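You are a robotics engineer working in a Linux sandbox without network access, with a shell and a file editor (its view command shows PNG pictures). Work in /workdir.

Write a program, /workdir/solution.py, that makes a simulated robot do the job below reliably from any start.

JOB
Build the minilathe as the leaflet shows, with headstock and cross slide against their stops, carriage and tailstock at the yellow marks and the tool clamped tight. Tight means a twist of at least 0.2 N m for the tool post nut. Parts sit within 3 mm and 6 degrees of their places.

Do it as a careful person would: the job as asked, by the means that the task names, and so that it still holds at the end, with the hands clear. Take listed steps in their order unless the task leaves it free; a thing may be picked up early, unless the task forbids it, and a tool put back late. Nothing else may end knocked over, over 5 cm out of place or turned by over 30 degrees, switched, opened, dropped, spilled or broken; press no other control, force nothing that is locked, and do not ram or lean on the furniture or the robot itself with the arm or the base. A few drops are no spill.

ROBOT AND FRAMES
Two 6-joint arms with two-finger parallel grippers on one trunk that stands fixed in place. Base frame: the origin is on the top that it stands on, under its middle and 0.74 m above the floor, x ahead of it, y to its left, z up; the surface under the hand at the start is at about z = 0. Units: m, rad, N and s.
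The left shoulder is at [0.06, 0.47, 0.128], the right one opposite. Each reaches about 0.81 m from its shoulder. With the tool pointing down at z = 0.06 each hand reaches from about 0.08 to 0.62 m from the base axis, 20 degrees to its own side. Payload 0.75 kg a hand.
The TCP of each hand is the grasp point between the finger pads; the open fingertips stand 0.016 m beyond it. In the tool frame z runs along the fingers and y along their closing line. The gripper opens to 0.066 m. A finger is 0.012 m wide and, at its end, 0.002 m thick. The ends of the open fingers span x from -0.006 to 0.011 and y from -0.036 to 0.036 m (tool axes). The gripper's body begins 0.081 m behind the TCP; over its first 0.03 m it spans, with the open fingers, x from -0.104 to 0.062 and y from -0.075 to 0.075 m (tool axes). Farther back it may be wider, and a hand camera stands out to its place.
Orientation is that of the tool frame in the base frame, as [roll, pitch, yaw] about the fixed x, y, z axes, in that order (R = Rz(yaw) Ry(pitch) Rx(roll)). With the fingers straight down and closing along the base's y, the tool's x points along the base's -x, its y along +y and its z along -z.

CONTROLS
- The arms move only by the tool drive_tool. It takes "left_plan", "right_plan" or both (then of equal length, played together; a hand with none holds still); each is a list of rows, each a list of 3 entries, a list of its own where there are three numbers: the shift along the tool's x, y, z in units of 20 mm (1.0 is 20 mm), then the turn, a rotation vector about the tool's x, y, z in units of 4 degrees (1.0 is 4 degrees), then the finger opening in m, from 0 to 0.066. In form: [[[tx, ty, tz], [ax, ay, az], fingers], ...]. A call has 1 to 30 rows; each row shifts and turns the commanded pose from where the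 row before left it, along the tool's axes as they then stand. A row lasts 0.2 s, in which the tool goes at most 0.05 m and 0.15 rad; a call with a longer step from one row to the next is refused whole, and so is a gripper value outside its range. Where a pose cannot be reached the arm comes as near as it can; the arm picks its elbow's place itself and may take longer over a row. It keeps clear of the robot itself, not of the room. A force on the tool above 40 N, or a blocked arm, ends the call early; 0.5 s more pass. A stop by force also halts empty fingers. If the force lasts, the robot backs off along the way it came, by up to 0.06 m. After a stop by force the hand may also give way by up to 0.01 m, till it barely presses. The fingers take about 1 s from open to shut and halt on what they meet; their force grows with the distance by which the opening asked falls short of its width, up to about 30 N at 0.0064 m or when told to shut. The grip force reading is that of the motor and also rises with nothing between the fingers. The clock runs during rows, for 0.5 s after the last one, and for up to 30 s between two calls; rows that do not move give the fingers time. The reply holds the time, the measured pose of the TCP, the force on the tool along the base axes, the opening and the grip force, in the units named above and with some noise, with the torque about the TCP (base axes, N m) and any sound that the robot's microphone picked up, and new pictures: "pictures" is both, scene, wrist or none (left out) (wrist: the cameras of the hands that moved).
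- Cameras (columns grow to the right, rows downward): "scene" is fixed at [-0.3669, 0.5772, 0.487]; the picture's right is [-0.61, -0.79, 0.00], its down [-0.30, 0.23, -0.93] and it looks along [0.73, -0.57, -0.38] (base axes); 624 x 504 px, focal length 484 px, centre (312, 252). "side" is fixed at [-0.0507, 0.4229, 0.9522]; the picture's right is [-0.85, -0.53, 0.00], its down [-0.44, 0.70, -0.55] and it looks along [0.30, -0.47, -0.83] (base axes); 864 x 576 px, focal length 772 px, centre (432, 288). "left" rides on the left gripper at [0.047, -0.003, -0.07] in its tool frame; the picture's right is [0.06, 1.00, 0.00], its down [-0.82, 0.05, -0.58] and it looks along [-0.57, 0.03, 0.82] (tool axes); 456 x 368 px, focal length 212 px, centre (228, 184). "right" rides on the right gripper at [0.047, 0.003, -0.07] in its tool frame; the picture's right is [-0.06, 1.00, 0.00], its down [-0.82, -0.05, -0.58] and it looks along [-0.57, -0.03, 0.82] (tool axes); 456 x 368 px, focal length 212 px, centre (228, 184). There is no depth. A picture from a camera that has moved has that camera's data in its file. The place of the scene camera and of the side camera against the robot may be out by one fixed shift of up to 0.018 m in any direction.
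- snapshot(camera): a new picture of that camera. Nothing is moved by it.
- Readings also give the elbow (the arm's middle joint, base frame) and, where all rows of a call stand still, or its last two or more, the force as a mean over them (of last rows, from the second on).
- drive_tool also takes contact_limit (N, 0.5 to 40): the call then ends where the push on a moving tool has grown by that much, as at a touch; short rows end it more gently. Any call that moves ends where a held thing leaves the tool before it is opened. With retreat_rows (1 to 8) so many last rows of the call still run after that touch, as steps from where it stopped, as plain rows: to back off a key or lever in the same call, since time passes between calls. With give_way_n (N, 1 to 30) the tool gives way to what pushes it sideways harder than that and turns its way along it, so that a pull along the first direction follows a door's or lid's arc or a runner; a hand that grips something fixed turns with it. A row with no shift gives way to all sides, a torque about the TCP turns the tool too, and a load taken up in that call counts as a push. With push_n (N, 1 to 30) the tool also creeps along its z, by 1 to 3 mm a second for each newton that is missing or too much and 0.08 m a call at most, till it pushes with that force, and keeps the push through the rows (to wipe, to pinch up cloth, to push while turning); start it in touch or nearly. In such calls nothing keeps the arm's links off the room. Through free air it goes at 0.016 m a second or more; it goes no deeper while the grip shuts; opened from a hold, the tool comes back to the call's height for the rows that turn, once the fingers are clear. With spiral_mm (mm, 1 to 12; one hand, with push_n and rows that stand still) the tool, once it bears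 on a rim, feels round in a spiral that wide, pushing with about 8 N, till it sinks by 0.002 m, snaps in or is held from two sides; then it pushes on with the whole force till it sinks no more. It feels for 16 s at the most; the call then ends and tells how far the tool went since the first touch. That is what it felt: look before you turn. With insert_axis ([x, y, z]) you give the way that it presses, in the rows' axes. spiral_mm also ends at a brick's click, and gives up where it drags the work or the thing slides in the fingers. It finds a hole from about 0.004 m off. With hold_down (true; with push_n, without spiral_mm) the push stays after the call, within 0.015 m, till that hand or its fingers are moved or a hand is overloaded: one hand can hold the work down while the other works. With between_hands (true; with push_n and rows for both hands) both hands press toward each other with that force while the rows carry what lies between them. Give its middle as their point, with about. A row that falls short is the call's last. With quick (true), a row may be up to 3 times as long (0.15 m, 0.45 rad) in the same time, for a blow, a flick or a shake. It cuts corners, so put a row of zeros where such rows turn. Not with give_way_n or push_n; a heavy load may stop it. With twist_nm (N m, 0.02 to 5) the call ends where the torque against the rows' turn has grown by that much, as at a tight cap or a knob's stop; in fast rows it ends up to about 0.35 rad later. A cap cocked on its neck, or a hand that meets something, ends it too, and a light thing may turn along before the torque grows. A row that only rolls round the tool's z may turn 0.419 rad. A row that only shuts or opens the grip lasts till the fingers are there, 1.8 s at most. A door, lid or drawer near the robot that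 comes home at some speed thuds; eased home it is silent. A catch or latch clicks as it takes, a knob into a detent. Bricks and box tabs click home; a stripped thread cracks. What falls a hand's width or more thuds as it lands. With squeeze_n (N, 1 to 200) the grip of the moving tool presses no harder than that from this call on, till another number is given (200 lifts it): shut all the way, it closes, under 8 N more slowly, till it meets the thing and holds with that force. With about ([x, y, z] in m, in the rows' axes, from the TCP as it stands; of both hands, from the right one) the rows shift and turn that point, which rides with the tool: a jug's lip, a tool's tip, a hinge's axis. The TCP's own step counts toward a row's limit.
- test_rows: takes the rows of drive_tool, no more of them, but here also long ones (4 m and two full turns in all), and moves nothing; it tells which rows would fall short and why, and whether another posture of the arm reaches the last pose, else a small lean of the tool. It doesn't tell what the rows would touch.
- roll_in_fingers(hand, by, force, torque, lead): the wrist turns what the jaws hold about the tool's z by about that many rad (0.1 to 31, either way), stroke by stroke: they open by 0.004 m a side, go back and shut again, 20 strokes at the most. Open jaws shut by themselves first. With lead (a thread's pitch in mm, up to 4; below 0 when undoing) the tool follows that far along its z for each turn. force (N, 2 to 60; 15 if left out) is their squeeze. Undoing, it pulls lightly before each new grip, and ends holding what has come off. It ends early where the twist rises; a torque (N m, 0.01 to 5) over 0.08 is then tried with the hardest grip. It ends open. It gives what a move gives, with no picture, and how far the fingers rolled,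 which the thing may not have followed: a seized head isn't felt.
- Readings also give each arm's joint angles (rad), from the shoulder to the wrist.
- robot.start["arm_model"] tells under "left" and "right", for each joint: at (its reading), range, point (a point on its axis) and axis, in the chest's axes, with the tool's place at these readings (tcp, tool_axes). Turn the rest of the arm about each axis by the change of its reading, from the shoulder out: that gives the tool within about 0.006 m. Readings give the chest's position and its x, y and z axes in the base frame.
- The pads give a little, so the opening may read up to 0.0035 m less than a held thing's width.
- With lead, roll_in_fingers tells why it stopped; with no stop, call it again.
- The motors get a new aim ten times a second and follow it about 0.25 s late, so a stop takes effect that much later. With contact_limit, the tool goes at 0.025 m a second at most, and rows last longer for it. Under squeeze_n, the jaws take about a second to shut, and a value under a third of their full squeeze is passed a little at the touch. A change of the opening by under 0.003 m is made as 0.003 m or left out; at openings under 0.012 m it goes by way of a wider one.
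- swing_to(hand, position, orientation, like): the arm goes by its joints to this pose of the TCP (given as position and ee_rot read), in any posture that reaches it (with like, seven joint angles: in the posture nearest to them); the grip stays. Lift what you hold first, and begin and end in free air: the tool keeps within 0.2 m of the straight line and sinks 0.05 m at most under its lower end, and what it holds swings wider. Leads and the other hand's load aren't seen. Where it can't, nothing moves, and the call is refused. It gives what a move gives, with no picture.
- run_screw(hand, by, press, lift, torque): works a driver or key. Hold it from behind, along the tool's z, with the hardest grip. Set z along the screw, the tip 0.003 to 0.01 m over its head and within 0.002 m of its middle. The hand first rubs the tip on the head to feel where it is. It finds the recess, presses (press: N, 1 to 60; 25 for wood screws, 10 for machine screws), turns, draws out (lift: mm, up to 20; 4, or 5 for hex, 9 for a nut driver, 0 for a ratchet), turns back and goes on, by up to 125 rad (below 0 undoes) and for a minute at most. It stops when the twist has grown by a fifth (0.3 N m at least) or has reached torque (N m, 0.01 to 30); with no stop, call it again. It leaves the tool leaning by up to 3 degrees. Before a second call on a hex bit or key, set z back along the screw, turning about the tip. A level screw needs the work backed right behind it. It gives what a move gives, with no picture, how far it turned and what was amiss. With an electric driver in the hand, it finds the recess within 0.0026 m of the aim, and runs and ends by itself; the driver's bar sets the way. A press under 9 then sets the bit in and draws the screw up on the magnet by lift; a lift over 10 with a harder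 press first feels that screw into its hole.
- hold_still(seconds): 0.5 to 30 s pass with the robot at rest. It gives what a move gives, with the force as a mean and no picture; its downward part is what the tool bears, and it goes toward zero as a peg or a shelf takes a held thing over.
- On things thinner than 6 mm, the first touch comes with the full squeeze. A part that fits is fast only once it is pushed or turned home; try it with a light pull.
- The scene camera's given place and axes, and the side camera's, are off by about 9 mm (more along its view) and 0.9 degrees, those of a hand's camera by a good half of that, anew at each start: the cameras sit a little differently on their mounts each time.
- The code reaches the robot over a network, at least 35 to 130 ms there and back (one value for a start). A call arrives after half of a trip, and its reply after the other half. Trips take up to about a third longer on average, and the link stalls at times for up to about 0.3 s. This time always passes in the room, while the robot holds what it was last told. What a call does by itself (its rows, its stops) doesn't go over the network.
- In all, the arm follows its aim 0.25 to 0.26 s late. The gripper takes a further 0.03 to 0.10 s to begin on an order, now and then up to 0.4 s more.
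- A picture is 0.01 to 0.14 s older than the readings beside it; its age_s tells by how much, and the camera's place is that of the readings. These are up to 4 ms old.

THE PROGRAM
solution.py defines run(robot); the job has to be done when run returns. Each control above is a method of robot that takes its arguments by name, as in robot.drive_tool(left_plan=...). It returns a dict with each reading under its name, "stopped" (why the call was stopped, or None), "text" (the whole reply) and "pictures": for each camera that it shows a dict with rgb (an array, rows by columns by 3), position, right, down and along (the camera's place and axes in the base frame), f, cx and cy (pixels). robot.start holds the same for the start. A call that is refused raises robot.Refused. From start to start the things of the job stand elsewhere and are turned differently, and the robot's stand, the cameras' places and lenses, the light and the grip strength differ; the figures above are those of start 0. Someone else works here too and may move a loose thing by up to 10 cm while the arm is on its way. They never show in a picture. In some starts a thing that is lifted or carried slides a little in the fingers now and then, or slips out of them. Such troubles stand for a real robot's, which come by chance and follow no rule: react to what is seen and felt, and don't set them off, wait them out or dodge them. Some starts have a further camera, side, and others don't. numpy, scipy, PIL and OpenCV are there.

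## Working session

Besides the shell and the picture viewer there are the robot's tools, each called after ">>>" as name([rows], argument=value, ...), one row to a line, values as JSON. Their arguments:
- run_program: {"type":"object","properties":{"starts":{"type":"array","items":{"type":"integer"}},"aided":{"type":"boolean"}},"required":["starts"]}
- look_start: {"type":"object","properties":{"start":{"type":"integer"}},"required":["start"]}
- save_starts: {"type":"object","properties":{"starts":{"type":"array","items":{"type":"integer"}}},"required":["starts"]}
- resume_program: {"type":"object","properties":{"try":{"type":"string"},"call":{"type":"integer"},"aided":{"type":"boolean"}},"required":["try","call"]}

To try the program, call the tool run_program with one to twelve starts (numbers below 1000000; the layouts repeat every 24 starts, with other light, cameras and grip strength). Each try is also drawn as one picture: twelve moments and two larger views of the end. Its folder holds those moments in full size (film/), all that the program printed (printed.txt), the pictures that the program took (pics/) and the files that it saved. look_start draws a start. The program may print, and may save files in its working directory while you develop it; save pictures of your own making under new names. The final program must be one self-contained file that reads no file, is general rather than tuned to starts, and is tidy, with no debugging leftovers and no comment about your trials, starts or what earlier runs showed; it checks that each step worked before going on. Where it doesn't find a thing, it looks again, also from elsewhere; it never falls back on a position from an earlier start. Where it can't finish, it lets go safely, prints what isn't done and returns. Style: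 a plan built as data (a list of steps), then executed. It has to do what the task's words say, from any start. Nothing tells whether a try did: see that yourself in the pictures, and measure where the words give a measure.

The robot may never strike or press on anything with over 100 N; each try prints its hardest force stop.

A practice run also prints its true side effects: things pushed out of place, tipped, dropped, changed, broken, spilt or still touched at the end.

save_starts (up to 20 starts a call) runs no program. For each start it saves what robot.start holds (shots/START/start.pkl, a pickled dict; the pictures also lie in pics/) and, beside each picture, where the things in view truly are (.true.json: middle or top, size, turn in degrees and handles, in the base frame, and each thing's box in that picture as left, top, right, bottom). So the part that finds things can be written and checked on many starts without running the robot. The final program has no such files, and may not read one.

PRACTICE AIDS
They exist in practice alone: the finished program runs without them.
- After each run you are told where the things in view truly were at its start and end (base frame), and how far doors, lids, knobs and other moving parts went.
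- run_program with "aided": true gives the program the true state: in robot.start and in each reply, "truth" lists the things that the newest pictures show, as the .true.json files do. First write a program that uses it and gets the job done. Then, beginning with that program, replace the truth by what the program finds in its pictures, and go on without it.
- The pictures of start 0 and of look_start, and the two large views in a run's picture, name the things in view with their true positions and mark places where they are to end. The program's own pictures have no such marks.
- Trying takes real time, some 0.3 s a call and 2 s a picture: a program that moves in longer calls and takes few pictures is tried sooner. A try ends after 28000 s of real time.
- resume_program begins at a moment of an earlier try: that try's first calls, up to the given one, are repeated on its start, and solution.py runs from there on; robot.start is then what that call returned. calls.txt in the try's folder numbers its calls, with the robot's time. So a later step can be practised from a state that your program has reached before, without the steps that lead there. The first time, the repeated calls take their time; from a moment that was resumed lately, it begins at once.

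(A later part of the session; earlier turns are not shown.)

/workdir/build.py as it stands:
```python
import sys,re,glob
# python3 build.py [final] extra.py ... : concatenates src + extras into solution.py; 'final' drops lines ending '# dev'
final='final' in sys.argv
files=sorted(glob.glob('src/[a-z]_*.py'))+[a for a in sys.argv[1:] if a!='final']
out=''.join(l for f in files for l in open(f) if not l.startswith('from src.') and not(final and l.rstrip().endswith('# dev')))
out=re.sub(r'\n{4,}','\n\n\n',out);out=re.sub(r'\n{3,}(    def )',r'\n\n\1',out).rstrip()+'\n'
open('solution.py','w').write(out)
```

```bash
cd /workdir; cat src/d_arm.py
```

```text
from src.a_geo import *  # dev


# ---------------------------------------------------------------- one arm

UPPER_ARM, FOREARM, WRIST_TO_TCP = np.array([59.55, 0, 300]), 300.0, 200.0
# The part of each joint's range that is used: elbow up, and clear of the stretched elbow and wrist.
JOINT_LOW = np.array([-75, -75, 24, -135, 8, -173]) * DEG
JOINT_HIGH = np.array([75, 68, 165, 135, 124, 173]) * DEG
OUTWARD_WAIST = 63 * DEG
FLANGE = turn(Y, 90)[:3, :3]
OPEN = 66.0
FINGERTIP = np.array([3.0, 0, 16])
# How far an aim has to lead each joint to overcome its friction; how that grows, and how the joint sags, per N m of the
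# arm's own weight; and how far the joint gives per N mm of load.
DEAD_BAND = np.array([0.14, 0.19, 0.33, 0.07, 0.07, 0.2]) * DEG
BAND_GROWTH = np.array([0, 0.082, 0, 0, 0, 0]) * DEG
SAG = np.array([0, 0.14, 0.16, 0.7, 0.5, 0]) * DEG
GIVE = DEG / np.array([1800, 4500, 4300, 440, 700, 200])
# Spread of an arm's errors: joint zeros, camera mount, place and lean of the foot, flex under its own weight, and a
# rest in each joint that changes with the posture.
POSTURE_SPREAD = np.array([0.05, 0.05, 0.05, 0.1, 0.1, 0.1]) * DEG
CALIBRATION_SPREAD = np.r_[np.array([1, 0.4, 0.4, 2.5, 2.5, 2.5]) * DEG, six((0.4, 0.3, 0.7), 0.4), six((4, 4, 1.5), 0.3)[:5],
                           np.full(3, 0.15 * DEG), POSTURE_SPREAD]


class Arm:
    """Kinematics, calibration and present state of one arm. Joint angles are as the right arm counts them."""

    def __init__(self, name, start):
        self.name = name
        self.side = side = 1 if name == "left" else -1
        self.shoulder = (np.array(start["arm_model"][name]["point"][1]) + start["chest position"]) * 1000
        self.signs = np.array([-side, 1, 1, -side, 1, -side])
        along = unit(np.array([-0.573, 0.034 * side, 0.819]))
        right = unit(np.cross([-0.817, 0.049 * side, -0.574], along))
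        self.mount = pose((47.3, -2.8 * side, -70), np.c_[right, np.cross(along, right), along])
        self.calibration = np.zeros(len(CALIBRATION_SPREAD))
        self.read(start)
        self.aim, self.trim, self.anchored, self.fingers, self.load, self.stops = self.q, np.zeros(6), False, OPEN, 0, 0
        self.parked = self.station(0, 300, 0, 0, 480)

    def frames(self, q):
        """Tool pose as the motors tell it, with a point on each joint's axis and the axes."""
        R = rot(q[..., None] * np.array([Z, Y, Y, X, Y, X]) - np.outer(np.arange(6) == 2, Y * np.pi / 2))
        for joint in range(1, 6):
            R[..., joint, :, :] = R[..., joint - 1, :, :] @ R[..., joint, :, :]
        elbow = self.shoulder + R[..., 1, :, :] @ UPPER_ARM
        wrist = elbow + R[..., 2, :, 0] * FOREARM
        points = np.stack(np.broadcast_arrays(self.shoulder, self.shoulder, elbow, wrist, wrist, wrist), -2)
        axes = transposed(R)[..., np.arange(6), (2, 1, 1, 0, 1, 0), :]
        return pose(wrist + WRIST_TO_TCP * R[..., 5, :, 0], R[..., 5, :, :] @ FLANGE), points, axes

    def jacobian(self, q, about=(0, 0, 0)):
        """How a point given in the tool's frame shifts, and the tool turns, with each joint."""
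        T, points, axes = self.frames(q)
        return transposed(np.concatenate([np.cross(axes, apply(T, about)[..., None, :] - points), axes], -1))

    def weight_torque(self, q):
        """Torque of the arm's own weight on each joint, N m."""
        T, points, axes = self.frames(q)
        shoulder, elbow, wrist = np.moveaxis(points[..., 1:4, :], -2, 0)
        centres = np.stack([0.3 * shoulder + 0.7 * elbow, (elbow + wrist) / 2, apply(T, (-10, 0, -110))], -2)
        levers = (centres[..., None, :, :] - points[..., None, :]) / 1000
        torques = 7.7 * (levers[..., 0] * axes[..., 1:2] - levers[..., 1] * axes[..., :1])
        return (torques * (np.arange(6)[:, None] <= (1, 2, 5))).sum(-1)

    def errors(self, q, calibration):
        """What has to be added to the joint readings, and the pose that takes the told foot to the true one."""
        c, zero = calibration, 0 * calibration[..., :1]
        flex = np.concatenate([zero, zero, c[..., 17:20], zero], -1) * self.weight_torque(q)
        foot = nudge(pose(self.shoulder), np.concatenate([c[..., 12:17], zero], -1)) @ pose(-self.shoulder)
        return c[..., :6] + c[..., 20:] + flex, foot

    def tool(self, q=None, calibration=None):
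        """True pose of the tool."""
        q = self.q if q is None else q
        offsets, foot = self.errors(q, self.calibration if calibration is None else calibration)
        return foot @ self.frames(q + offsets)[0]

    def eye(self, calibration=None):
        """True pose of the hand camera in the tool's frame."""
        error = (self.calibration if calibration is None else calibration)[..., 6:12]
        return nudge(pose(FINGERTIP), error) @ pose(-FINGERTIP) @ self.mount

    def camera(self, q=None, calibration=None):
        return self.tool(q, calibration) @ self.eye(calibration)

    @property
    def T(self):
        """What the hand holds is placed against its camera."""
        return self.camera()

    def solve(self, T, exact=True):
        """Joint readings at which the tool is truly at T; not a number where the arm can't get there."""
        T = inv(self.errors(self.q, self.calibration)[1]) @ T
        x, y, z = np.moveaxis(T[..., :3, 3] - WRIST_TO_TCP * T[..., :3, 2] - self.shoulder, -1, 0)
        out, upper, kink = np.hypot(x, y), norm(UPPER_ARM), np.arctan2(UPPER_ARM[0], UPPER_ARM[2])
        reach, waist = np.clip(np.hypot(out, z), 20, upper + FOREARM - 0.1), np.arctan2(y, x)
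        shoulder = np.arctan2(out, z) - kink - np.arccos((upper ** 2 + reach ** 2 - FOREARM ** 2) / (2 * upper * reach))
        elbow = np.pi + kink - np.arccos((upper ** 2 + FOREARM ** 2 - reach ** 2) / (2 * upper * FOREARM))
        forearm = rot(Z * waist[..., None]) @ rot(Y * (shoulder + elbow - np.pi / 2)[..., None])
        M = transposed(forearm) @ T[..., :3, :3] @ FLANGE.T
        q = np.stack([waist, shoulder, elbow, np.arctan2(M[..., 1, 0], -M[..., 2, 0]),
                      np.arccos(np.clip(M[..., 0, 0], -1, 1)), np.arctan2(M[..., 0, 1], M[..., 0, 2])], -1)
        q = q - self.errors(q if exact else self.q, self.calibration)[0]
        within = ((q > JOINT_LOW) & (q < JOINT_HIGH)).all(-1) & (self.side * q[..., 0] < OUTWARD_WAIST)
        return np.where(within[..., None], q, np.nan)

    def station(self, waist, reach, roll, tilt=15, height=415):
        """A posture with the wrist at a reach and height, turned toward the other arm by the waist, and the tool down."""
        return self.solve(shift(*self.shoulder[:2]) @ turn(Z, -self.side * waist) @ shift(reach, 0, height) @ turn(Z, roll)
                          @ turn(Y, 180 + tilt) @ shift(0, 0, WRIST_TO_TCP))

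    def read(self, reply):
        """Takes the readings of a reply; the fine position reading sharpens the coarse joint angles."""
        name = self.name
        q = np.array(reply[name + "_joint angles"])[[0, 1, 3, 4, 5, 6]] * self.signs
        told = pose(np.array(reply[name + "_position"]) * 1000, Rotation.from_euler("xyz", reply[name + "_ee_rot"]).as_matrix())
        weights = 1 / six(0.07, 0.06)
        J = self.jacobian(q) * weights[:, None]
        self.q = q + np.linalg.solve(J.T @ J + np.eye(6) / 0.0006 ** 2, J.T @ (gap(self.frames(q)[0], told) * weights))
        self.width, self.twist = reply[name + "_gripper_width"] * 1000, -told[:3, 2] @ reply[name + "_moment"]

    def aims(self, postures, push=(0, 0, 0), about=(0, 0, 0)):
        """The aims that take the joints through postures against their friction, pushing with a point of the tool."""
        change = np.diff(postures, axis=0, prepend=[self.q])
        lead = np.sign(change) * (np.abs(change) > 0.02 * DEG)
        loads = np.asarray(push) @ self.jacobian(postures, about)[:, :3] + self.load * self.jacobian(postures, FINGERTIP)[:, 2]
        weight = self.weight_torque(postures)
        return postures - SAG * weight - self.trim + (DEAD_BAND + BAND_GROWTH * np.abs(weight)) * lead + GIVE * loads, lead[-1]

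    def rows(self, aims):
        """Rows that lead the commanded pose through joint aims, and the aim that each row ends at."""
        path = [self.aim]
        for aim in aims:
            count = excess = 1
            while excess >= 1:
                count = int(np.ceil(count * excess))
                part = np.linspace(path[-1], aim, count + 1)
                poses = self.frames(part)[0]
                steps = gap(poses[:-1], poses[1:])
                excess = max(norm(steps[:, :3]).max() / 42, norm(steps[:, 3:]).max() / 0.14)
            path += list(part[1:])
        poses = self.frames(np.array(path))[0]
        steps = inv(poses[:-1]) @ poses[1:]
        return [[(s[:3, 3] / 20).tolist(), (rotvec(s) / (4 * DEG)).tolist(), self.fingers / 1000] for s in steps], path[1:]
```

```bash
cd /workdir; cat sm.py; cat nv.sh; python3 sm.py 030 | grep -v '  File' | cut -c1-160 | grep -E 'start|LEFT|cpu' | head -60
```

```text
import sys,glob,re
for d in sorted(glob.glob(f'runs/{sys.argv[1]}_*'),key=lambda s:int(s.split('start')[1])):
    if len(sys.argv)>2 and d.split('start')[1] not in sys.argv[2:]: continue
    L=open(d+'/notes.txt').read().splitlines()
    print('==',d)
    seq=[];out=[]
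    for i,l in enumerate(L):
        m=re.match(r'\s*(\d+) c(\d+) p(\d+) (.*)',l)
        if m:
            last=m
            t=m[4].strip()
            if t.startswith('STEP'):
                if not seq or seq[-1][0]!=t[5:]: seq.append([t[5:],m[1],1])
                else: seq[-1][2]+=1
            elif re.match('STOP|SOUND|DROPPED|MISSED|LEFT|cpu|anchor|TRUTH|DRAG|ASIDE|measured',t): out.append(f'  L{i+1} c{m[2]} p{m[3]} {t[:130]}')
        elif re.match(r'[\w ]+: ',l) or 'Error' in l or l.startswith('  File'): out.append(f'  L{i+1} c{last[2]} p{last[3]} {l[:150]}')
    print('  '+' '.join(f'{a[:5]}'+(f'x{n}' if n>1 else '') for a,t,n in seq),'| t',last[1])
    prev=None
    for o in out:
        k=re.sub(r'^  L\d+ c\d+ p\d+ ','',o)
        if k==prev: continue
        prev=k; print(o)
#!/bin/bash
# nv.sh RUN_START from to [all]
f=runs/$1/notes.txt
if [ "$4" = all ]; then cat -n $f | sed -n "$2,$3p"; else cat -n $f | sed -n "$2,$3p" | grep -vE '     line |     push |     roll |standoff|way round -|lifted|brought|gripped'; fi | sed -E 's/^ +//; s/\t +/ /; s/ +/ /g' | cut -c1-${W:-150}
== runs/030_start26
  L275 c354 p288 LEFT ['headstock', 'tool', 'ring', 'nut', 'tailstock', 'centre', 'stop', 'wheel', 'wheel']
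  L278 c354 p288 cpu 321 rss 272 real 2253
== runs/030_start28
  L314 c556 p401 LEFT ['carriage', 'slide', 'post', 'tool', 'ring', 'nut', 'tailstock', 'centre', 'stop', 'wheel', 'wheel']
  L317 c556 p401 cpu 383 rss 286 real 3024
== runs/030_start30
  L167 c285 p211 LEFT ['motor', 'guard', 'carriage', 'slide', 'post', 'tool', 'ring', 'nut', 'tailstock', 'centre', 'stop', 'wheel', 'wheel']
  L170 c285 p211 cpu 258 rss 286 real 2078
== runs/030_start32
  L74 c85 p67 LEFT ['headstock', 'gear', 'chuck', 'motor', 'guard', 'carriage', 'slide', 'post', 'tool', 'ring', 'nut', 'tailstock', 'centre', '
  L77 c85 p67 cpu 149 rss 267 real 1049
== runs/030_start33
  L479 c662 p523 LEFT ['post', 'ring', 'nut', 'tailstock', 'centre', 'stop', 'wheel', 'wheel']
  L482 c662 p523 cpu 395 rss 275 real 3901
== runs/030_start36
  L289 c420 p327 LEFT ['ring', 'nut', 'tailstock', 'centre', 'stop', 'wheel', 'wheel']
  L292 c420 p327 cpu 253 rss 261 real 2388
== runs/030_start37
  L110 c219 p171 LEFT ['gear', 'chuck', 'motor', 'guard', 'carriage', 'slide', 'post', 'tool', 'ring', 'nut', 'tailstock', 'centre', 'stop', 'wheel
  L113 c219 p171 cpu 463 rss 289 real 2021
== runs/030_start40
  L242 c348 p273 LEFT ['post', 'tool', 'ring', 'nut', 'tailstock', 'centre', 'stop', 'wheel', 'wheel']
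  L245 c348 p273 cpu 227 rss 272 real 2068
== runs/030_start42
  L370 c648 p529 LEFT ['nut', 'tailstock', 'centre', 'stop', 'wheel', 'wheel']
  L373 c648 p529 cpu 414 rss 275 real 3900
== runs/030_start43
  L253 c437 p348 LEFT ['nut', 'tailstock', 'centre', 'stop', 'wheel', 'wheel']
  L256 c437 p348 cpu 297 rss 287 real 2624
== runs/030_start44
  L310 c519 p401 LEFT ['motor', 'guard', 'carriage', 'slide', 'post', 'tool', 'ring', 'nut', 'tailstock', 'centre', 'stop', 'wheel', 'wheel']
  L313 c519 p401 cpu 317 rss 286 real 2929
== runs/030_start45
  L498 c655 p511 LEFT ['centre', 'stop', 'wheel', 'wheel']
  L501 c655 p511 cpu 388 rss 262 real 3900
```

```bash
cd /workdir
python3 build.py devrun.py
```

```text
(no output)
```

>>> run_program(starts=[52,53,55,58,59,61,62,63], aided=true)

```text
start 52: the program ran to its end; ended at 590 s after 127 calls; force stops 0; side effects: none; picture: runs/031_start52/film.png
truly, at the start (base frame, m): lathe bed middle [0.168, -0.266, 0.026], turned 178.0 degrees; headstock middle [0.538, -0.405, 0.038], turned -170.0 degrees; spindle gear middle [0.191, 0.225, 0.033], turned -97.0 degrees; motor unit middle [0.315, 0.034, 0.027], turned 61.0 degrees; gear guard middle [0.304, 0.214, 0.078], turned -97.0 degrees; lathe chuck middle [0.226, 0.159, 0.035], turned -99.0 degrees; carriage middle [0.275, -0.407, 0.029], turned -90.0 degrees; cross slide middle [0.105, 0.11, 0.038], turned 97.0 degrees; tool post middle [0.155, -0.087, 0.006], turned -53.0 degrees; turning tool middle [0.441, -0.103, 0.023], turned -83.0 degrees; clamp ring middle [0.414, -0.292, 0.004], turned 7.0 degrees; tailstock middle [0.381, -0.447, 0.046], turned 151.0 degrees; tail centre middle [0.325, -0.504, 0.028], turned 90.0 degrees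; end stop middle [0.384, -0.591, 0.021], turned -73.0 degrees; handwheel middle [0.15, 0.17, 0.029], turned -97.0 degrees; handwheel middle [0.235, -0.471, 0.029], turned -94.0 degrees
truly, at the end (base frame, m): lathe bed middle [0.168, -0.266, 0.026], turned 178.0 degrees; headstock middle [0.538, -0.405, 0.038], turned -170.0 degrees; spindle gear middle [0.191, 0.225, 0.033], turned -97.0 degrees; motor unit middle [0.315, 0.034, 0.027], turned 61.0 degrees; gear guard middle [0.304, 0.214, 0.078], turned -97.0 degrees; lathe chuck middle [0.226, 0.159, 0.035], turned -99.0 degrees; carriage middle [0.275, -0.407, 0.029], turned -90.0 degrees; cross slide middle [0.105, 0.11, 0.038], turned 97.0 degrees; tool post middle [0.398, 0.033, 0.006], turned -105.0 degrees; turning tool middle [0.441, -0.103, 0.023], turned -83.0 degrees; clamp ring middle [0.414, -0.292, 0.004], turned 7.0 degrees; tailstock middle [0.381, -0.447, 0.046], turned 151.0 degrees; tail centre middle [0.325, -0.504, 0.028], turned 90.0 degrees; end stop middle [0.384, -0.591, 0.021], turned -73.0 degrees; handwheel middle [0.15, 0.17, 0.029], turned -97.0 degrees; handwheel middle [0.235, -0.471, 0.029], turned -94.0 degrees
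   590 c127 p95 LEFT ['headstock', 'gear', 'chuck', 'motor', 'guard', 'carriage', 'slide', 'post', '

start 53: the program ran to its end; ended at 639 s after 141 calls; force stops 0; side effects: none; picture: runs/031_start53/film.png
truly, at the start (base frame, m): lathe bed middle [0.206, -0.229, 0.026], turned -23.0 degrees; headstock middle [0.427, -0.397, 0.051], turned -90.0 degrees; spindle gear middle [0.325, 0.271, 0.033], turned -94.0 degrees; motor unit middle [0.199, 0.187, 0.02], turned -87.0 degrees; gear guard middle [0.438, 0.266, 0.078], turned -94.0 degrees; lathe chuck middle [0.363, 0.207, 0.035], turned -96.0 degrees; carriage middle [0.307, -0.393, 0.029], turned -90.0 degrees; cross slide middle [0.317, 0.082, 0.023], turned -119.0 degrees; tool post middle [0.154, 0.047, 0.006], turned -46.0 degrees; turning tool middle [0.476, -0.154, 0.023], turned -85.0 degrees; clamp ring middle [0.308, 0.011, 0.004], turned 143.0 degrees; tailstock middle [0.498, -0.423, 0.034], turned -89.0 degrees; tail centre middle [0.357, -0.491, 0.028], turned 90.0 degrees; end stop middle [0.401, -0.592, 0.021], turned -150.0 degrees; handwheel middle [0.287, 0.214, 0.029], turned -94.0 degrees; handwheel middle [0.267, -0.457, 0.029], turned -97.0 degrees
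truly, at the end (base frame, m): lathe bed middle [0.206, -0.229, 0.026], turned -23.0 degrees; headstock middle [0.116, -0.19, 0.071], turned -23.0 degrees; spindle gear middle [0.325, 0.271, 0.033], turned -94.0 degrees; motor unit middle [0.133, 0.213, 0.02], turned -69.0 degrees; gear guard middle [0.438, 0.266, 0.078], turned -94.0 degrees; lathe chuck middle [0.363, 0.207, 0.035], turned -96.0 degrees; carriage middle [0.307, -0.393, 0.029], turned -90.0 degrees; cross slide middle [0.317, 0.082, 0.023], turned -119.0 degrees; tool post middle [0.154, 0.047, 0.006], turned -46.0 degrees; turning tool middle [0.476, -0.154, 0.023], turned -85.0 degrees; clamp ring middle [0.308, 0.011, 0.004], turned 143.0 degrees; tailstock middle [0.498, -0.423, 0.034], turned -89.0 degrees; tail centre middle [0.357, -0.491, 0.028], turned 90.0 degrees; end stop middle [0.401, -0.592, 0.021], turned -150.0 degrees; handwheel middle [0.287, 0.214, 0.029], turned -94.0 degrees; handwheel middle [0.267, -0.457, 0.03], turned -4.0 degrees
   639 c141 p110 LEFT ['gear', 'chuck', 'motor', 'guard', 'carriage', 'slide', 'post', 'tool', 'ring

start 55: the program ran to its end; ended at 437 s after 104 calls; force stops 0; side effects: none; picture: runs/031_start55/film.png
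truly, at the start (base frame, m): lathe bed middle [0.294, -0.109, 0.026], turned 92.0 degrees; headstock middle [0.426, -0.427, 0.05], turned -176.0 degrees; spindle gear middle [0.287, 0.245, 0.033], turned -96.0 degrees; motor unit middle [0.185, 0.286, 0.024], turned -13.0 degrees; gear guard middle [0.4, 0.245, 0.078], turned -91.0 degrees; lathe chuck middle [0.327, 0.183, 0.035], turned -92.0 degrees; carriage middle [0.233, -0.356, 0.029], turned -89.0 degrees; cross slide middle [0.159, 0.09, 0.026], turned -20.0 degrees; tool post middle [0.495, -0.312, 0.006], turned -110.0 degrees; turning tool middle [0.418, -0.105, 0.023], turned -74.0 degrees; clamp ring middle [0.567, -0.482, 0.004], turned 113.0 degrees; tailstock middle [0.359, -0.585, 0.025], turned 1.0 degrees; tail centre middle [0.335, -0.455, 0.028], turned 84.0 degrees; end stop middle [0.231, -0.602, 0.021], turned -63.0 degrees; handwheel middle [0.25, 0.186, 0.029], turned -91.0 degrees; handwheel middle [0.248, -0.412, 0.029], turned -102.0 degrees
truly, at the end (base frame, m): lathe bed middle [0.294, -0.109, 0.026], turned 92.0 degrees; headstock middle [0.296, -0.208, 0.071], turned 92.0 degrees; spindle gear middle [0.287, 0.245, 0.033], turned -96.0 degrees; motor unit middle [0.185, 0.286, 0.024], turned -13.0 degrees; gear guard middle [0.4, 0.245, 0.078], turned -91.0 degrees; lathe chuck middle [0.327, 0.183, 0.035], turned -92.0 degrees; carriage middle [0.233, -0.356, 0.029], turned -89.0 degrees; cross slide middle [0.159, 0.09, 0.026], turned -20.0 degrees; tool post middle [0.495, -0.312, 0.006], turned -110.0 degrees; turning tool middle [0.418, -0.105, 0.023], turned -74.0 degrees; clamp ring middle [0.567, -0.482, 0.004], turned 113.0 degrees; tailstock middle [0.359,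 -0.585, 0.025], turned 1.0 degrees; tail centre middle [0.335, -0.455, 0.028], turned 85.0 degrees; end stop middle [0.231, -0.602, 0.021], turned -63.0 degrees; handwheel middle [0.25, 0.186, 0.029], turned -91.0 degrees; handwheel middle [0.248, -0.412, 0.029], turned -91.0 degrees
   437 c104 p82 LEFT ['gear', 'chuck', 'motor', 'guard', 'carriage', 'slide', 'post', 'tool', 'ring'

start 58: the program ran to its end; ended at 832 s after 154 calls; force stops 0; side effects: none; picture: runs/031_start58/film.png
truly, at the start (base frame, m): lathe bed middle [0.354, -0.084, 0.026], turned 91.0 degrees; headstock middle [0.451, -0.284, 0.04], turned -92.0 degrees; spindle gear middle [0.31, 0.266, 0.033], turned -83.0 degrees; motor unit middle [0.464, 0.136, 0.032], turned -77.0 degrees; gear guard middle [0.423, 0.272, 0.078], turned -88.0 degrees; lathe chuck middle [0.354, 0.206, 0.035], turned -93.0 degrees; carriage middle [0.355, -0.33, 0.017], turned -172.0 degrees; cross slide middle [0.236, 0.068, 0.026], turned -178.0 degrees; tool post middle [0.509, -0.171, 0.014], turned 70.0 degrees; turning tool middle [0.474, -0.104, 0.023], turned -97.0 degrees; clamp ring middle [0.255, -0.226, 0.004], turned -120.0 degrees; tailstock middle [0.515, -0.506, 0.034], turned 106.0 degrees; tail centre middle [0.351, -0.49, 0.028], turned 89.0 degrees; end stop middle [0.249, -0.567, 0.007], turned 90.0 degrees; handwheel middle [0.277, 0.205, 0.029], turned -88.0 degrees; handwheel middle [0.262, -0.454, 0.029], turned -90.0 degrees
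truly, at the end (base frame, m): lathe bed middle [0.354, -0.084, 0.026], turned 91.0 degrees; headstock middle [0.244, -0.143, 0.038], turned -80.0 degrees; spindle gear middle [0.31, 0.266, 0.033], turned -81.0 degrees; motor unit middle [0.464, 0.136, 0.032], turned -77.0 degrees; gear guard middle [0.423, 0.272, 0.078], turned -88.0 degrees; lathe chuck middle [0.354, 0.206, 0.035], turned -94.0 degrees; carriage middle [0.355, -0.33, 0.017], turned -172.0 degrees; cross slide middle [0.248, -0.004, 0.026], turned -180.0 degrees; tool post middle [0.509, -0.171, 0.014], turned 70.0 degrees; turning tool middle [0.474, -0.104, 0.023], turned -97.0 degrees; clamp ring middle [0.255, -0.226, 0.004], turned -120.0 degrees; tailstock middle [0.515, -0.506, 0.034], turned 106.0 degrees; tail centre middle [0.351, -0.49, 0.028], turned 89.0 degrees; end stop middle [0.249, -0.567, 0.007], turned 90.0 degrees; handwheel middle [0.277, 0.205, 0.029], turned -88.0 degrees; handwheel middle [0.262, -0.454, 0.029], turned -90.0 degrees
   832 c154 p122 LEFT ['headstock', 'gear', 'chuck', 'motor', 'guard', 'carriage', 'slide', 'post',

start 59: the program ran to its end; ended at 400 s after 90 calls; force stops 0; side effects: none; picture: runs/031_start59/film.png
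truly, at the start (base frame, m): lathe bed middle [0.255, -0.076, 0.026], turned -46.0 degrees; headstock middle [0.502, -0.395, 0.035], turned -9.0 degrees; spindle gear middle [0.297, 0.299, 0.033], turned -90.0 degrees; motor unit middle [0.52, 0.222, 0.02], turned -17.0 degrees; gear guard middle [0.41, 0.302, 0.078], turned -90.0 degrees; lathe chuck middle [0.339, 0.238, 0.035], turned -92.0 degrees; carriage middle [0.32, -0.275, 0.026], turned -51.0 degrees; cross slide middle [0.176, 0.188, 0.026], turned -27.0 degrees; tool post middle [0.364, 0.106, 0.006], turned -3.0 degrees; turning tool middle [0.46, -0.007, 0.023], turned -92.0 degrees; clamp ring middle [0.138, -0.27, 0.004], turned 103.0 degrees; tailstock middle [0.449, -0.532, 0.034], turned -78.0 degrees; tail centre middle [0.338, -0.431, 0.028], turned 88.0 degrees; end stop middle [0.219, -0.452, 0.033], turned 132.0 degrees; handwheel middle [0.262, 0.24, 0.029], turned -90.0 degrees; handwheel middle [0.25, -0.393, 0.029], turned -90.0 degrees
truly, at the end (base frame, m): lathe bed middle [0.255, -0.076, 0.026], turned -46.0 degrees; headstock middle [0.518, -0.435, 0.038], turned -58.0 degrees; spindle gear middle [0.297, 0.299, 0.033], turned -90.0 degrees; motor unit middle [0.52, 0.222, 0.02], turned -17.0 degrees; gear guard middle [0.41, 0.302, 0.078], turned -90.0 degrees; lathe chuck middle [0.339, 0.238, 0.035], turned -92.0 degrees; carriage middle [0.32, -0.275, 0.026], turned -51.0 degrees; cross slide middle [0.176, 0.188, 0.026], turned -27.0 degrees; tool post middle [0.364, 0.106, 0.006], turned -3.0 degrees; turning tool middle [0.46, -0.007, 0.023], turned -92.0 degrees; clamp ring middle [0.138, -0.27, 0.004], turned 103.0 degrees; tailstock middle [0.449, -0.532, 0.034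], turned -78.0 degrees; tail centre middle [0.338, -0.431, 0.028], turned 88.0 degrees; end stop middle [0.219, -0.452, 0.033], turned 132.0 degrees; handwheel middle [0.262, 0.24, 0.029], turned -90.0 degrees; handwheel middle [0.25, -0.393, 0.029], turned -90.0 degrees
   400 c90 p70 LEFT ['headstock', 'gear', 'chuck', 'motor', 'guard', 'carriage', 'slide', 'post', 't

start 61: the program ran to its end; ended at 524 s after 139 calls; force stops 0; side effects: none; picture: runs/031_start61/film.png
truly, at the start (base frame, m): lathe bed middle [0.185, -0.241, 0.026], turned 3.0 degrees; headstock middle [0.544, -0.417, 0.038], turned 157.0 degrees; spindle gear middle [0.319, 0.257, 0.033], turned -90.0 degrees; motor unit middle [0.271, 0.06, 0.02], turned 171.0 degrees; gear guard middle [0.432, 0.261, 0.078], turned -89.0 degrees; lathe chuck middle [0.362, 0.196, 0.035], turned -90.0 degrees; carriage middle [0.398, -0.439, 0.029], turned -137.0 degrees; cross slide middle [0.312, 0.135, 0.038], turned -89.0 degrees; tool post middle [0.384, 0.025, 0.006], turned -147.0 degrees; turning tool middle [0.452, -0.143, 0.023], turned -85.0 degrees; clamp ring middle [0.366, -0.056, 0.004], turned 94.0 degrees; tailstock middle [0.456, -0.585, 0.034], turned -137.0 degrees; tail centre middle [0.323, -0.485, 0.028], turned 91.0 degrees; end stop middle [0.271, -0.553, 0.029], turned -177.0 degrees; handwheel middle [0.285, 0.197, 0.029], turned -89.0 degrees; handwheel middle [0.233, -0.452, 0.029], turned -92.0 degrees
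truly, at the end (base frame, m): lathe bed middle [0.257, -0.242, 0.026], turned 8.0 degrees; headstock middle [0.159, -0.255, 0.071], turned 8.0 degrees; spindle gear middle [0.319, 0.257, 0.033], turned -90.0 degrees; motor unit middle [0.271, 0.06, 0.02], turned 171.0 degrees; gear guard middle [0.432, 0.261, 0.078], turned -89.0 degrees; lathe chuck middle [0.362, 0.196, 0.035], turned -90.0 degrees; carriage middle [0.398, -0.439, 0.029], turned -137.0 degrees; cross slide middle [0.312, 0.135, 0.038], turned -89.0 degrees; tool post middle [0.384, 0.025, 0.006], turned -147.0 degrees; turning tool middle [0.452, -0.143, 0.023], turned -85.0 degrees; clamp ring middle [0.366, -0.056, 0.004], turned 94.0 degrees; tailstock middle [0.456, -0.585, 0.034], turned -137.0 degrees; tail centre middle [0.323, -0.485, 0.028], turned 91.0 degrees; end stop middle [0.271, -0.553, 0.029], turned -177.0 degrees; handwheel middle [0.285, 0.197, 0.029], turned -89.0 degrees; handwheel middle [0.233, -0.452, 0.029], turned -92.0 degrees
   524 c139 p98 LEFT ['gear', 'chuck', 'motor', 'guard', 'carriage', 'slide', 'post', 'tool', 'ring'

start 62: the program ran to its end; ended at 3142 s after 546 calls; force stops 0; side effects: none; picture: runs/031_start62/film.png
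truly, at the start (base frame, m): lathe bed middle [0.332, -0.104, 0.026], turned -90.0 degrees; headstock middle [0.504, -0.341, 0.023], turned -71.0 degrees; spindle gear middle [0.297, 0.25, 0.033], turned -90.0 degrees; motor unit middle [0.519, 0.178, 0.02], turned 153.0 degrees; gear guard middle [0.41, 0.252, 0.078], turned -90.0 degrees; lathe chuck middle [0.339, 0.188, 0.035], turned -92.0 degrees; carriage middle [0.282, -0.345, 0.024], turned 155.0 degrees; cross slide middle [0.188, 0.074, 0.026], turned -177.0 degrees; tool post middle [0.428, 0.015, 0.013], turned 6.0 degrees; turning tool middle [0.45, -0.09, 0.023], turned -86.0 degrees; clamp ring middle [0.233, -0.029, 0.004], turned -87.0 degrees; tailstock middle [0.432, -0.581, 0.034], turned -40.0 degrees; tail centre middle [0.338, -0.501, 0.028], turned 93.0 degrees; end stop middle [0.233, -0.554, 0.033], turned -121.0 degrees; handwheel middle [0.262, 0.19, 0.029], turned -90.0 degrees; handwheel middle [0.247, -0.471, 0.029], turned -88.0 degrees
truly, at the end (base frame, m): lathe bed middle [0.332, -0.104, 0.026], turned -90.0 degrees; headstock middle [0.504, -0.341, 0.023], turned -71.0 degrees; spindle gear middle [0.297, 0.25, 0.033], turned -90.0 degrees; motor unit middle [0.519, 0.178, 0.02], turned 153.0 degrees; gear guard middle [0.41, 0.252, 0.078], turned -90.0 degrees; lathe chuck middle [0.339, 0.188, 0.035], turned -92.0 degrees; carriage middle [0.282, -0.345, 0.024], turned 155.0 degrees; cross slide middle [0.188, 0.074, 0.026], turned -177.0 degrees; tool post middle [0.428, 0.015, 0.013], turned 6.0 degrees; turning tool middle [0.45, -0.09, 0.023], turned -86.0 degrees; clamp ring middle [0.233, -0.029, 0.004], turned -87.0 degrees; tailstock middle [0.432, -0.581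, 0.034], turned -40.0 degrees; tail centre middle [0.338, -0.501, 0.028], turned 93.0 degrees; end stop middle [0.233, -0.554, 0.033], turned -121.0 degrees; handwheel middle [0.262, 0.19, 0.029], turned -90.0 degrees; handwheel middle [0.247, -0.471, 0.029], turned -88.0 degrees
  3136 c545 p429 LEFT ['headstock', 'gear', 'chuck', 'motor', 'guard', 'carriage', 'slide', 'post',

start 63: the program ran to its end; ended at 440 s after 105 calls; force stops 0; side effects: none; picture: runs/031_start63/film.png
truly, at the start (base frame, m): lathe bed middle [0.22, -0.116, 0.026], turned 88.0 degrees; headstock middle [0.537, -0.426, 0.038], turned 22.0 degrees; spindle gear middle [0.264, 0.261, 0.033], turned -97.0 degrees; motor unit middle [0.369, 0.175, 0.032], turned 17.0 degrees; gear guard middle [0.375, 0.236, 0.078], turned -104.0 degrees; lathe chuck middle [0.291, 0.191, 0.035], turned -109.0 degrees; carriage middle [0.323, -0.357, 0.017], turned -109.0 degrees; cross slide middle [0.289, 0.106, 0.038], turned -113.0 degrees; tool post middle [0.316, -0.161, 0.006], turned 99.0 degrees; turning tool middle [0.411, -0.055, 0.023], turned -81.0 degrees; clamp ring middle [0.445, -0.191, 0.016], turned 113.0 degrees; tailstock middle [0.466, -0.603, 0.023], turned -171.0 degrees; tail centre middle [0.356, -0.526, 0.028], turned 101.0 degrees; end stop middle [0.25, -0.572, 0.033], turned -156.0 degrees; handwheel middle [0.216, 0.212, 0.029], turned -104.0 degrees; handwheel middle [0.261, -0.51, 0.029], turned -78.0 degrees
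truly, at the end (base frame, m): lathe bed middle [0.22, -0.116, 0.026], turned 88.0 degrees; headstock middle [0.215, -0.215, 0.071], turned 88.0 degrees; spindle gear middle [0.264, 0.261, 0.033], turned -97.0 degrees; motor unit middle [0.369, 0.175, 0.032], turned 17.0 degrees; gear guard middle [0.375, 0.236, 0.078], turned -104.0 degrees; lathe chuck middle [0.291, 0.191, 0.035], turned -109.0 degrees; carriage middle [0.323, -0.357, 0.017], turned -109.0 degrees; cross slide middle [0.289, 0.106, 0.038], turned -113.0 degrees; tool post middle [0.316, -0.161, 0.006], turned 99.0 degrees; turning tool middle [0.411, -0.055, 0.023], turned -81.0 degrees; clamp ring middle [0.445, -0.191, 0.016], turned 113.0 degrees; tailstock middle [0.466, -0.603, 0.023], turned -171.0 degrees; tail centre middle [0.356, -0.526, 0.028], turned 101.0 degrees; end stop middle [0.25, -0.572, 0.033], turned -156.0 degrees; handwheel middle [0.216, 0.212, 0.029], turned -104.0 degrees; handwheel middle [0.261, -0.51, 0.029], turned -78.0 degrees
   440 c105 p80 LEFT ['gear', 'chuck', 'motor', 'guard', 'carriage', 'slide', 'post', 'tool', 'ring'
```

```bash
cd /workdir; python3 sm.py 031 52 53 55 58 59 61 63 | cut -c1-170; tail -n 30 runs/031_start55/notes.txt | cut -c1-200
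```

```text
== runs/031_start52
  heads | t 590
  L23 c106 p83 DRAG right 16 [[  -0.31   -0.95    0.    274.47]
  L25 c106 p83 ASIDE post
  L35 c126 p95   File "solution.py", line 2917, in run_
  L38 c126 p95   File "solution.py", line 2796, in prepare
  L41 c126 p95   File "solution.py", line 2859, in _checkpoint
  L44 c126 p95 _pickle.PicklingError: Can't pickle <class '<run_path>.Grip'>: import of module '<run_path>' failed
  L45 c127 p95 LEFT ['headstock', 'gear', 'chuck', 'motor', 'guard', 'carriage', 'slide', 'post', 'tool', 'ring', 'nut', 'tailstock', 'centre', '
  L47 c127 p95 TRUTH headstock:[-275.2  126.   -33. ] y12 t0 gear:[ 126.2 -491.5  -48.7] chuck:[  16.7 -426.8  -46.7] motor:[ -29.2 -304.9  -92.7
  L48 c127 p95 cpu 116 rss 287 real 762
== runs/031_start53
  headsx2 | t 639
  L50 c139 p110   File "solution.py", line 2918, in run_
  L53 c139 p110   File "solution.py", line 2811, in build
  L56 c139 p110   File "solution.py", line 2859, in _checkpoint
  L59 c139 p110 _pickle.PicklingError: Can't pickle <class '<run_path>.Grip'>: import of module '<run_path>' failed
  L60 c141 p110 LEFT ['gear', 'chuck', 'motor', 'guard', 'carriage', 'slide', 'post', 'tool', 'ring', 'nut', 'tailstock', 'centre', 'stop', 'wheel
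  L62 c141 p110 TRUTH gear:[ 46.2 506.7 -48.7] chuck:[ 34.  462.7 -46.7] motor:[-132.7  378.3  -99.7] y-46 t0 guard:[156.1 546.3   2.6] y-71 t0 ca
  L63 c141 p110 cpu 135 rss 287 real 830
== runs/031_start55
  headsx2 | t 437
  L48 c103 p82   File "solution.py", line 2918, in run_
  L51 c103 p82   File "solution.py", line 2811, in build
  L54 c103 p82   File "solution.py", line 2859, in _checkpoint
  L57 c103 p82 _pickle.PicklingError: Can't pickle <class '<run_path>.Grip'>: import of module '<run_path>' failed
  L58 c104 p82 LEFT ['gear', 'chuck', 'motor', 'guard', 'carriage', 'slide', 'post', 'tool', 'ring', 'nut', 'tailstock', 'centre', 'stop', 'wheel
  L60 c104 p82 TRUTH gear:[486.1  -5.4 -48.7] chuck:[350.5 -43.2 -46.7] motor:[505.8  95.1 -95.7] y-105 t15 guard:[ 486.1 -118.3    2.6] y177 t0 
  L61 c104 p82 cpu 114 rss 275 real 710
== runs/031_start58
  headsx2 | t 832
  L61 c153 p122   File "solution.py", line 2918, in run_
  L64 c153 p122   File "solution.py", line 2811, in build
  L67 c153 p122   File "solution.py", line 2859, in _checkpoint
  L70 c153 p122 _pickle.PicklingError: Can't pickle <class '<run_path>.Grip'>: import of module '<run_path>' failed
  L71 c154 p122 LEFT ['headstock', 'gear', 'chuck', 'motor', 'guard', 'carriage', 'slide', 'post', 'tool', 'ring', 'nut', 'tailstock', 'centre', '
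  L73 c154 p122 TRUTH headstock:[ 42.4 111.  -33. ] y-171 t0 gear:[482.8  37.9 -48.7] chuck:[349.8  -5.1 -46.7] motor:[ 325.2 -113.8  -87.7] y-168
  L74 c154 p122 cpu 253 rss 293 real 1224
== runs/031_start59
  headsx2 | t 400
  L32 c89 p70   File "solution.py", line 2918, in run_
  L35 c89 p70   File "solution.py", line 2811, in build
  L38 c89 p70   File "solution.py", line 2859, in _checkpoint
  L41 c89 p70 _pickle.PicklingError: Can't pickle <class '<run_path>.Grip'>: import of module '<run_path>' failed
  L42 c90 p70 LEFT ['headstock', 'gear', 'chuck', 'motor', 'guard', 'carriage', 'slide', 'post', 'tool', 'ring', 'nut', 'tailstock', 'centre', '
  L44 c90 p70 TRUTH headstock:[540.4 -60.2 -33. ] y-12 t0 gear:[-108.5  290.7  -48.7] chuck:[-107.7  278.5  -46.7] motor:[ 76.9 397.6 -99.7] y29
  L45 c90 p70 cpu 97 rss 272 real 616
== runs/031_start61
  headsx3 | t 524
  L22 c68 p55 DRAG right 6 [[   1.     -0.05    0.    260.38]
  L63 c137 p98   File "solution.py", line 2918, in run_
  L66 c137 p98   File "solution.py", line 2811, in build
  L69 c137 p98   File "solution.py", line 2859, in _checkpoint
  L72 c137 p98 _pickle.PicklingError: Can't pickle <class '<run_path>.Grip'>: import of module '<run_path>' failed
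  L73 c139 p98 LEFT ['gear', 'chuck', 'motor', 'guard', 'carriage', 'slide', 'post', 'tool', 'ring', 'nut', 'tailstock', 'centre', 'stop', 'wheel
  L75 c139 p98 TRUTH gear:[262.9 485.5 -48.7] chuck:[224.8 419.1 -46.7] motor:[163.1 297.1 -99.7] y163 t0 guard:[379.3 473.7   2.6] y-97 t0 carri
  L76 c139 p98 cpu 132 rss 267 real 755
== runs/031_start63
  headsx2 | t 440
  L48 c104 p80   File "solution.py", line 2918, in run_
  L51 c104 p80   File "solution.py", line 2811, in build
  L54 c104 p80   File "solution.py", line 2859, in _checkpoint
  L57 c104 p80 _pickle.PicklingError: Can't pickle <class '<run_path>.Grip'>: import of module '<run_path>' failed
  L58 c105 p80 LEFT ['gear', 'chuck', 'motor', 'guard', 'carriage', 'slide', 'post', 'tool', 'ring', 'nut', 'tailstock', 'centre', 'stop', 'wheel
  L60 c105 p80 TRUTH gear:[510.4 -30.8 -48.7] chuck:[369.1 -60.2 -46.7] motor:[ 403.2 -138.8  -87.7] y-71 t0 guard:[ 493.2 -142.6    2.6] y168 t0
  L61 c105 p80 cpu 115 rss 264 real 693
   403 c85 p67     line 2.0 [1.05 0.02 0.61] 0.2 0.90/361 0.93/205
   404 c86 p68     line 1.9 [ 0.88  0.02 -0.3 ] 0.1 0.90/360 0.92/205
   405 c87 p69     push 3.4 -> 259.6 [-0.88 -0.02 -0.31] 0.2 0 bias [0.  0.  0.4] onto [-0.05  0.01 -0.  ] 0.90/362 0.93/206
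   406 c88 p70     push 1.5 -> 258.6 [-0.27 -0.01  0.45] 0.3 0 bias [0.  0.  0.4] onto [-0.14 -0.03 -0.  ] 0.91/359 0.93/210
   408 c89 p71     push 1.5 -> 258.4 [-0.15 -0.    0.63] 0.3 1 bias [0.22 0.01 0.25] onto [-0.19 -0.08 -0.  ] 0.90/358 0.92/210
   410 c90 p72     push 2.5 -> 254.5 [0.65 0.01 0.63] 0.4 0 bias [0.39 0.01 0.4 ] onto [-0.33 -0.12 -0.  ] 0.89/360 0.93/212
   412 c91 p73     push 11.9 -> 242.8 [0.19 0.   0.46] 0.2 0 bias [0.31 0.01 0.43] onto [-0.47 -0.18 -0.  ] 0.88/356 0.92/222
   414 c92 p74     push 35.4 -> 208.7 [-0.2  -0.    0.81] 0.3 0 bias [0.11 0.   0.58] onto [-0.36 -0.13 -0.  ] 0.91/373 0.93/290
   416 c93 p75     push 40.0 -> 169.0 [-0.5  -0.01  0.87] 0.3 0 bias [-0.13 -0.    0.7 ] onto [-0.26 -0.13 -0.  ] 0.90/380 0.89/454
   418 c94 p76     push 40.0 -> 131.1 [-0.57 -0.01  0.94] 0.3 0 bias [-0.31 -0.01  0.79] onto [-0.26 -0.19 -0.  ] 0.91/384 0.90/420
   420 c95 p77     push 40.0 -> 91.3 [-0.51 -0.01  0.6 ] 0.1 0 bias [-0.39 -0.01  0.72] onto [-0.25 -0.28 -0.  ] 0.91/384 0.89/300
   422 c96 p78     push 40.0 -> 53.0 [-0.27 -0.01  0.55] 0.3 0 bias [-0.34 -0.01  0.65] onto [ 0.04 -0.49 -0.  ] 0.91/380 0.91/304
   424 c97 p79     push 40.0 -> 13.0 [-0.52 -0.01  0.77] 0.2 0 bias [-0.41 -0.01  0.7 ] onto [ 0.02 -0.57 -0.  ] 0.91/373 0.93/209
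   425 c98 p80     push 13.8 -> 0.1 [-0.59 -0.01  0.54] 0.4 0 bias [-0.49 -0.01  0.64] onto [ 0.08 -0.54 -0.  ] 0.91/383 0.93/204
   432 c103 p82   released 0.5 [0.02 0.   0.24] 0.3 0.95/274 home [0. 0. 0.]
Traceback (most recent call last):
  File "solution.py", line 2918, in run_
    rig.build()
    ~~~~~~~~~^^
  File "solution.py", line 2811, in build
    self.checkpoint(step or PLAN[-1])  # dev
    ~~~~~~~~~~~~~~~^^^^^^^^^^^^^^^^^^
  File "solution.py", line 2859, in _checkpoint
    with open(f'ck{self.calls}.pkl','wb') as f: P(f).dump(state)
                                                ~~~~~~~~~^^^^^^^
_pickle.PicklingError: Can't pickle <class '<run_path>.Grip'>: import of module '<run_path>' failed
   437 c104 p82 LEFT ['gear', 'chuck', 'motor', 'guard', 'carriage', 'slide', 'post', 'tool', 'ring', 'nut', 'tailstock', 'centre', 'stop', 'wheel', 'wheel']
   437 c104 p82 heads 0.5/0.2/0.3
   437 c104 p82 TRUTH gear:[486.1  -5.4 -48.7] chuck:[350.5 -43.2 -46.7] motor:[505.8  95.1 -95.7] y-105 t15 guard:[ 486.1 -118.3    2.6] y177 t0 carriage:[-250.7   69.6  -20.2] y179 t1 slide:[197.6 1
   437 c104 p82 cpu 114 rss 275 real 710
```

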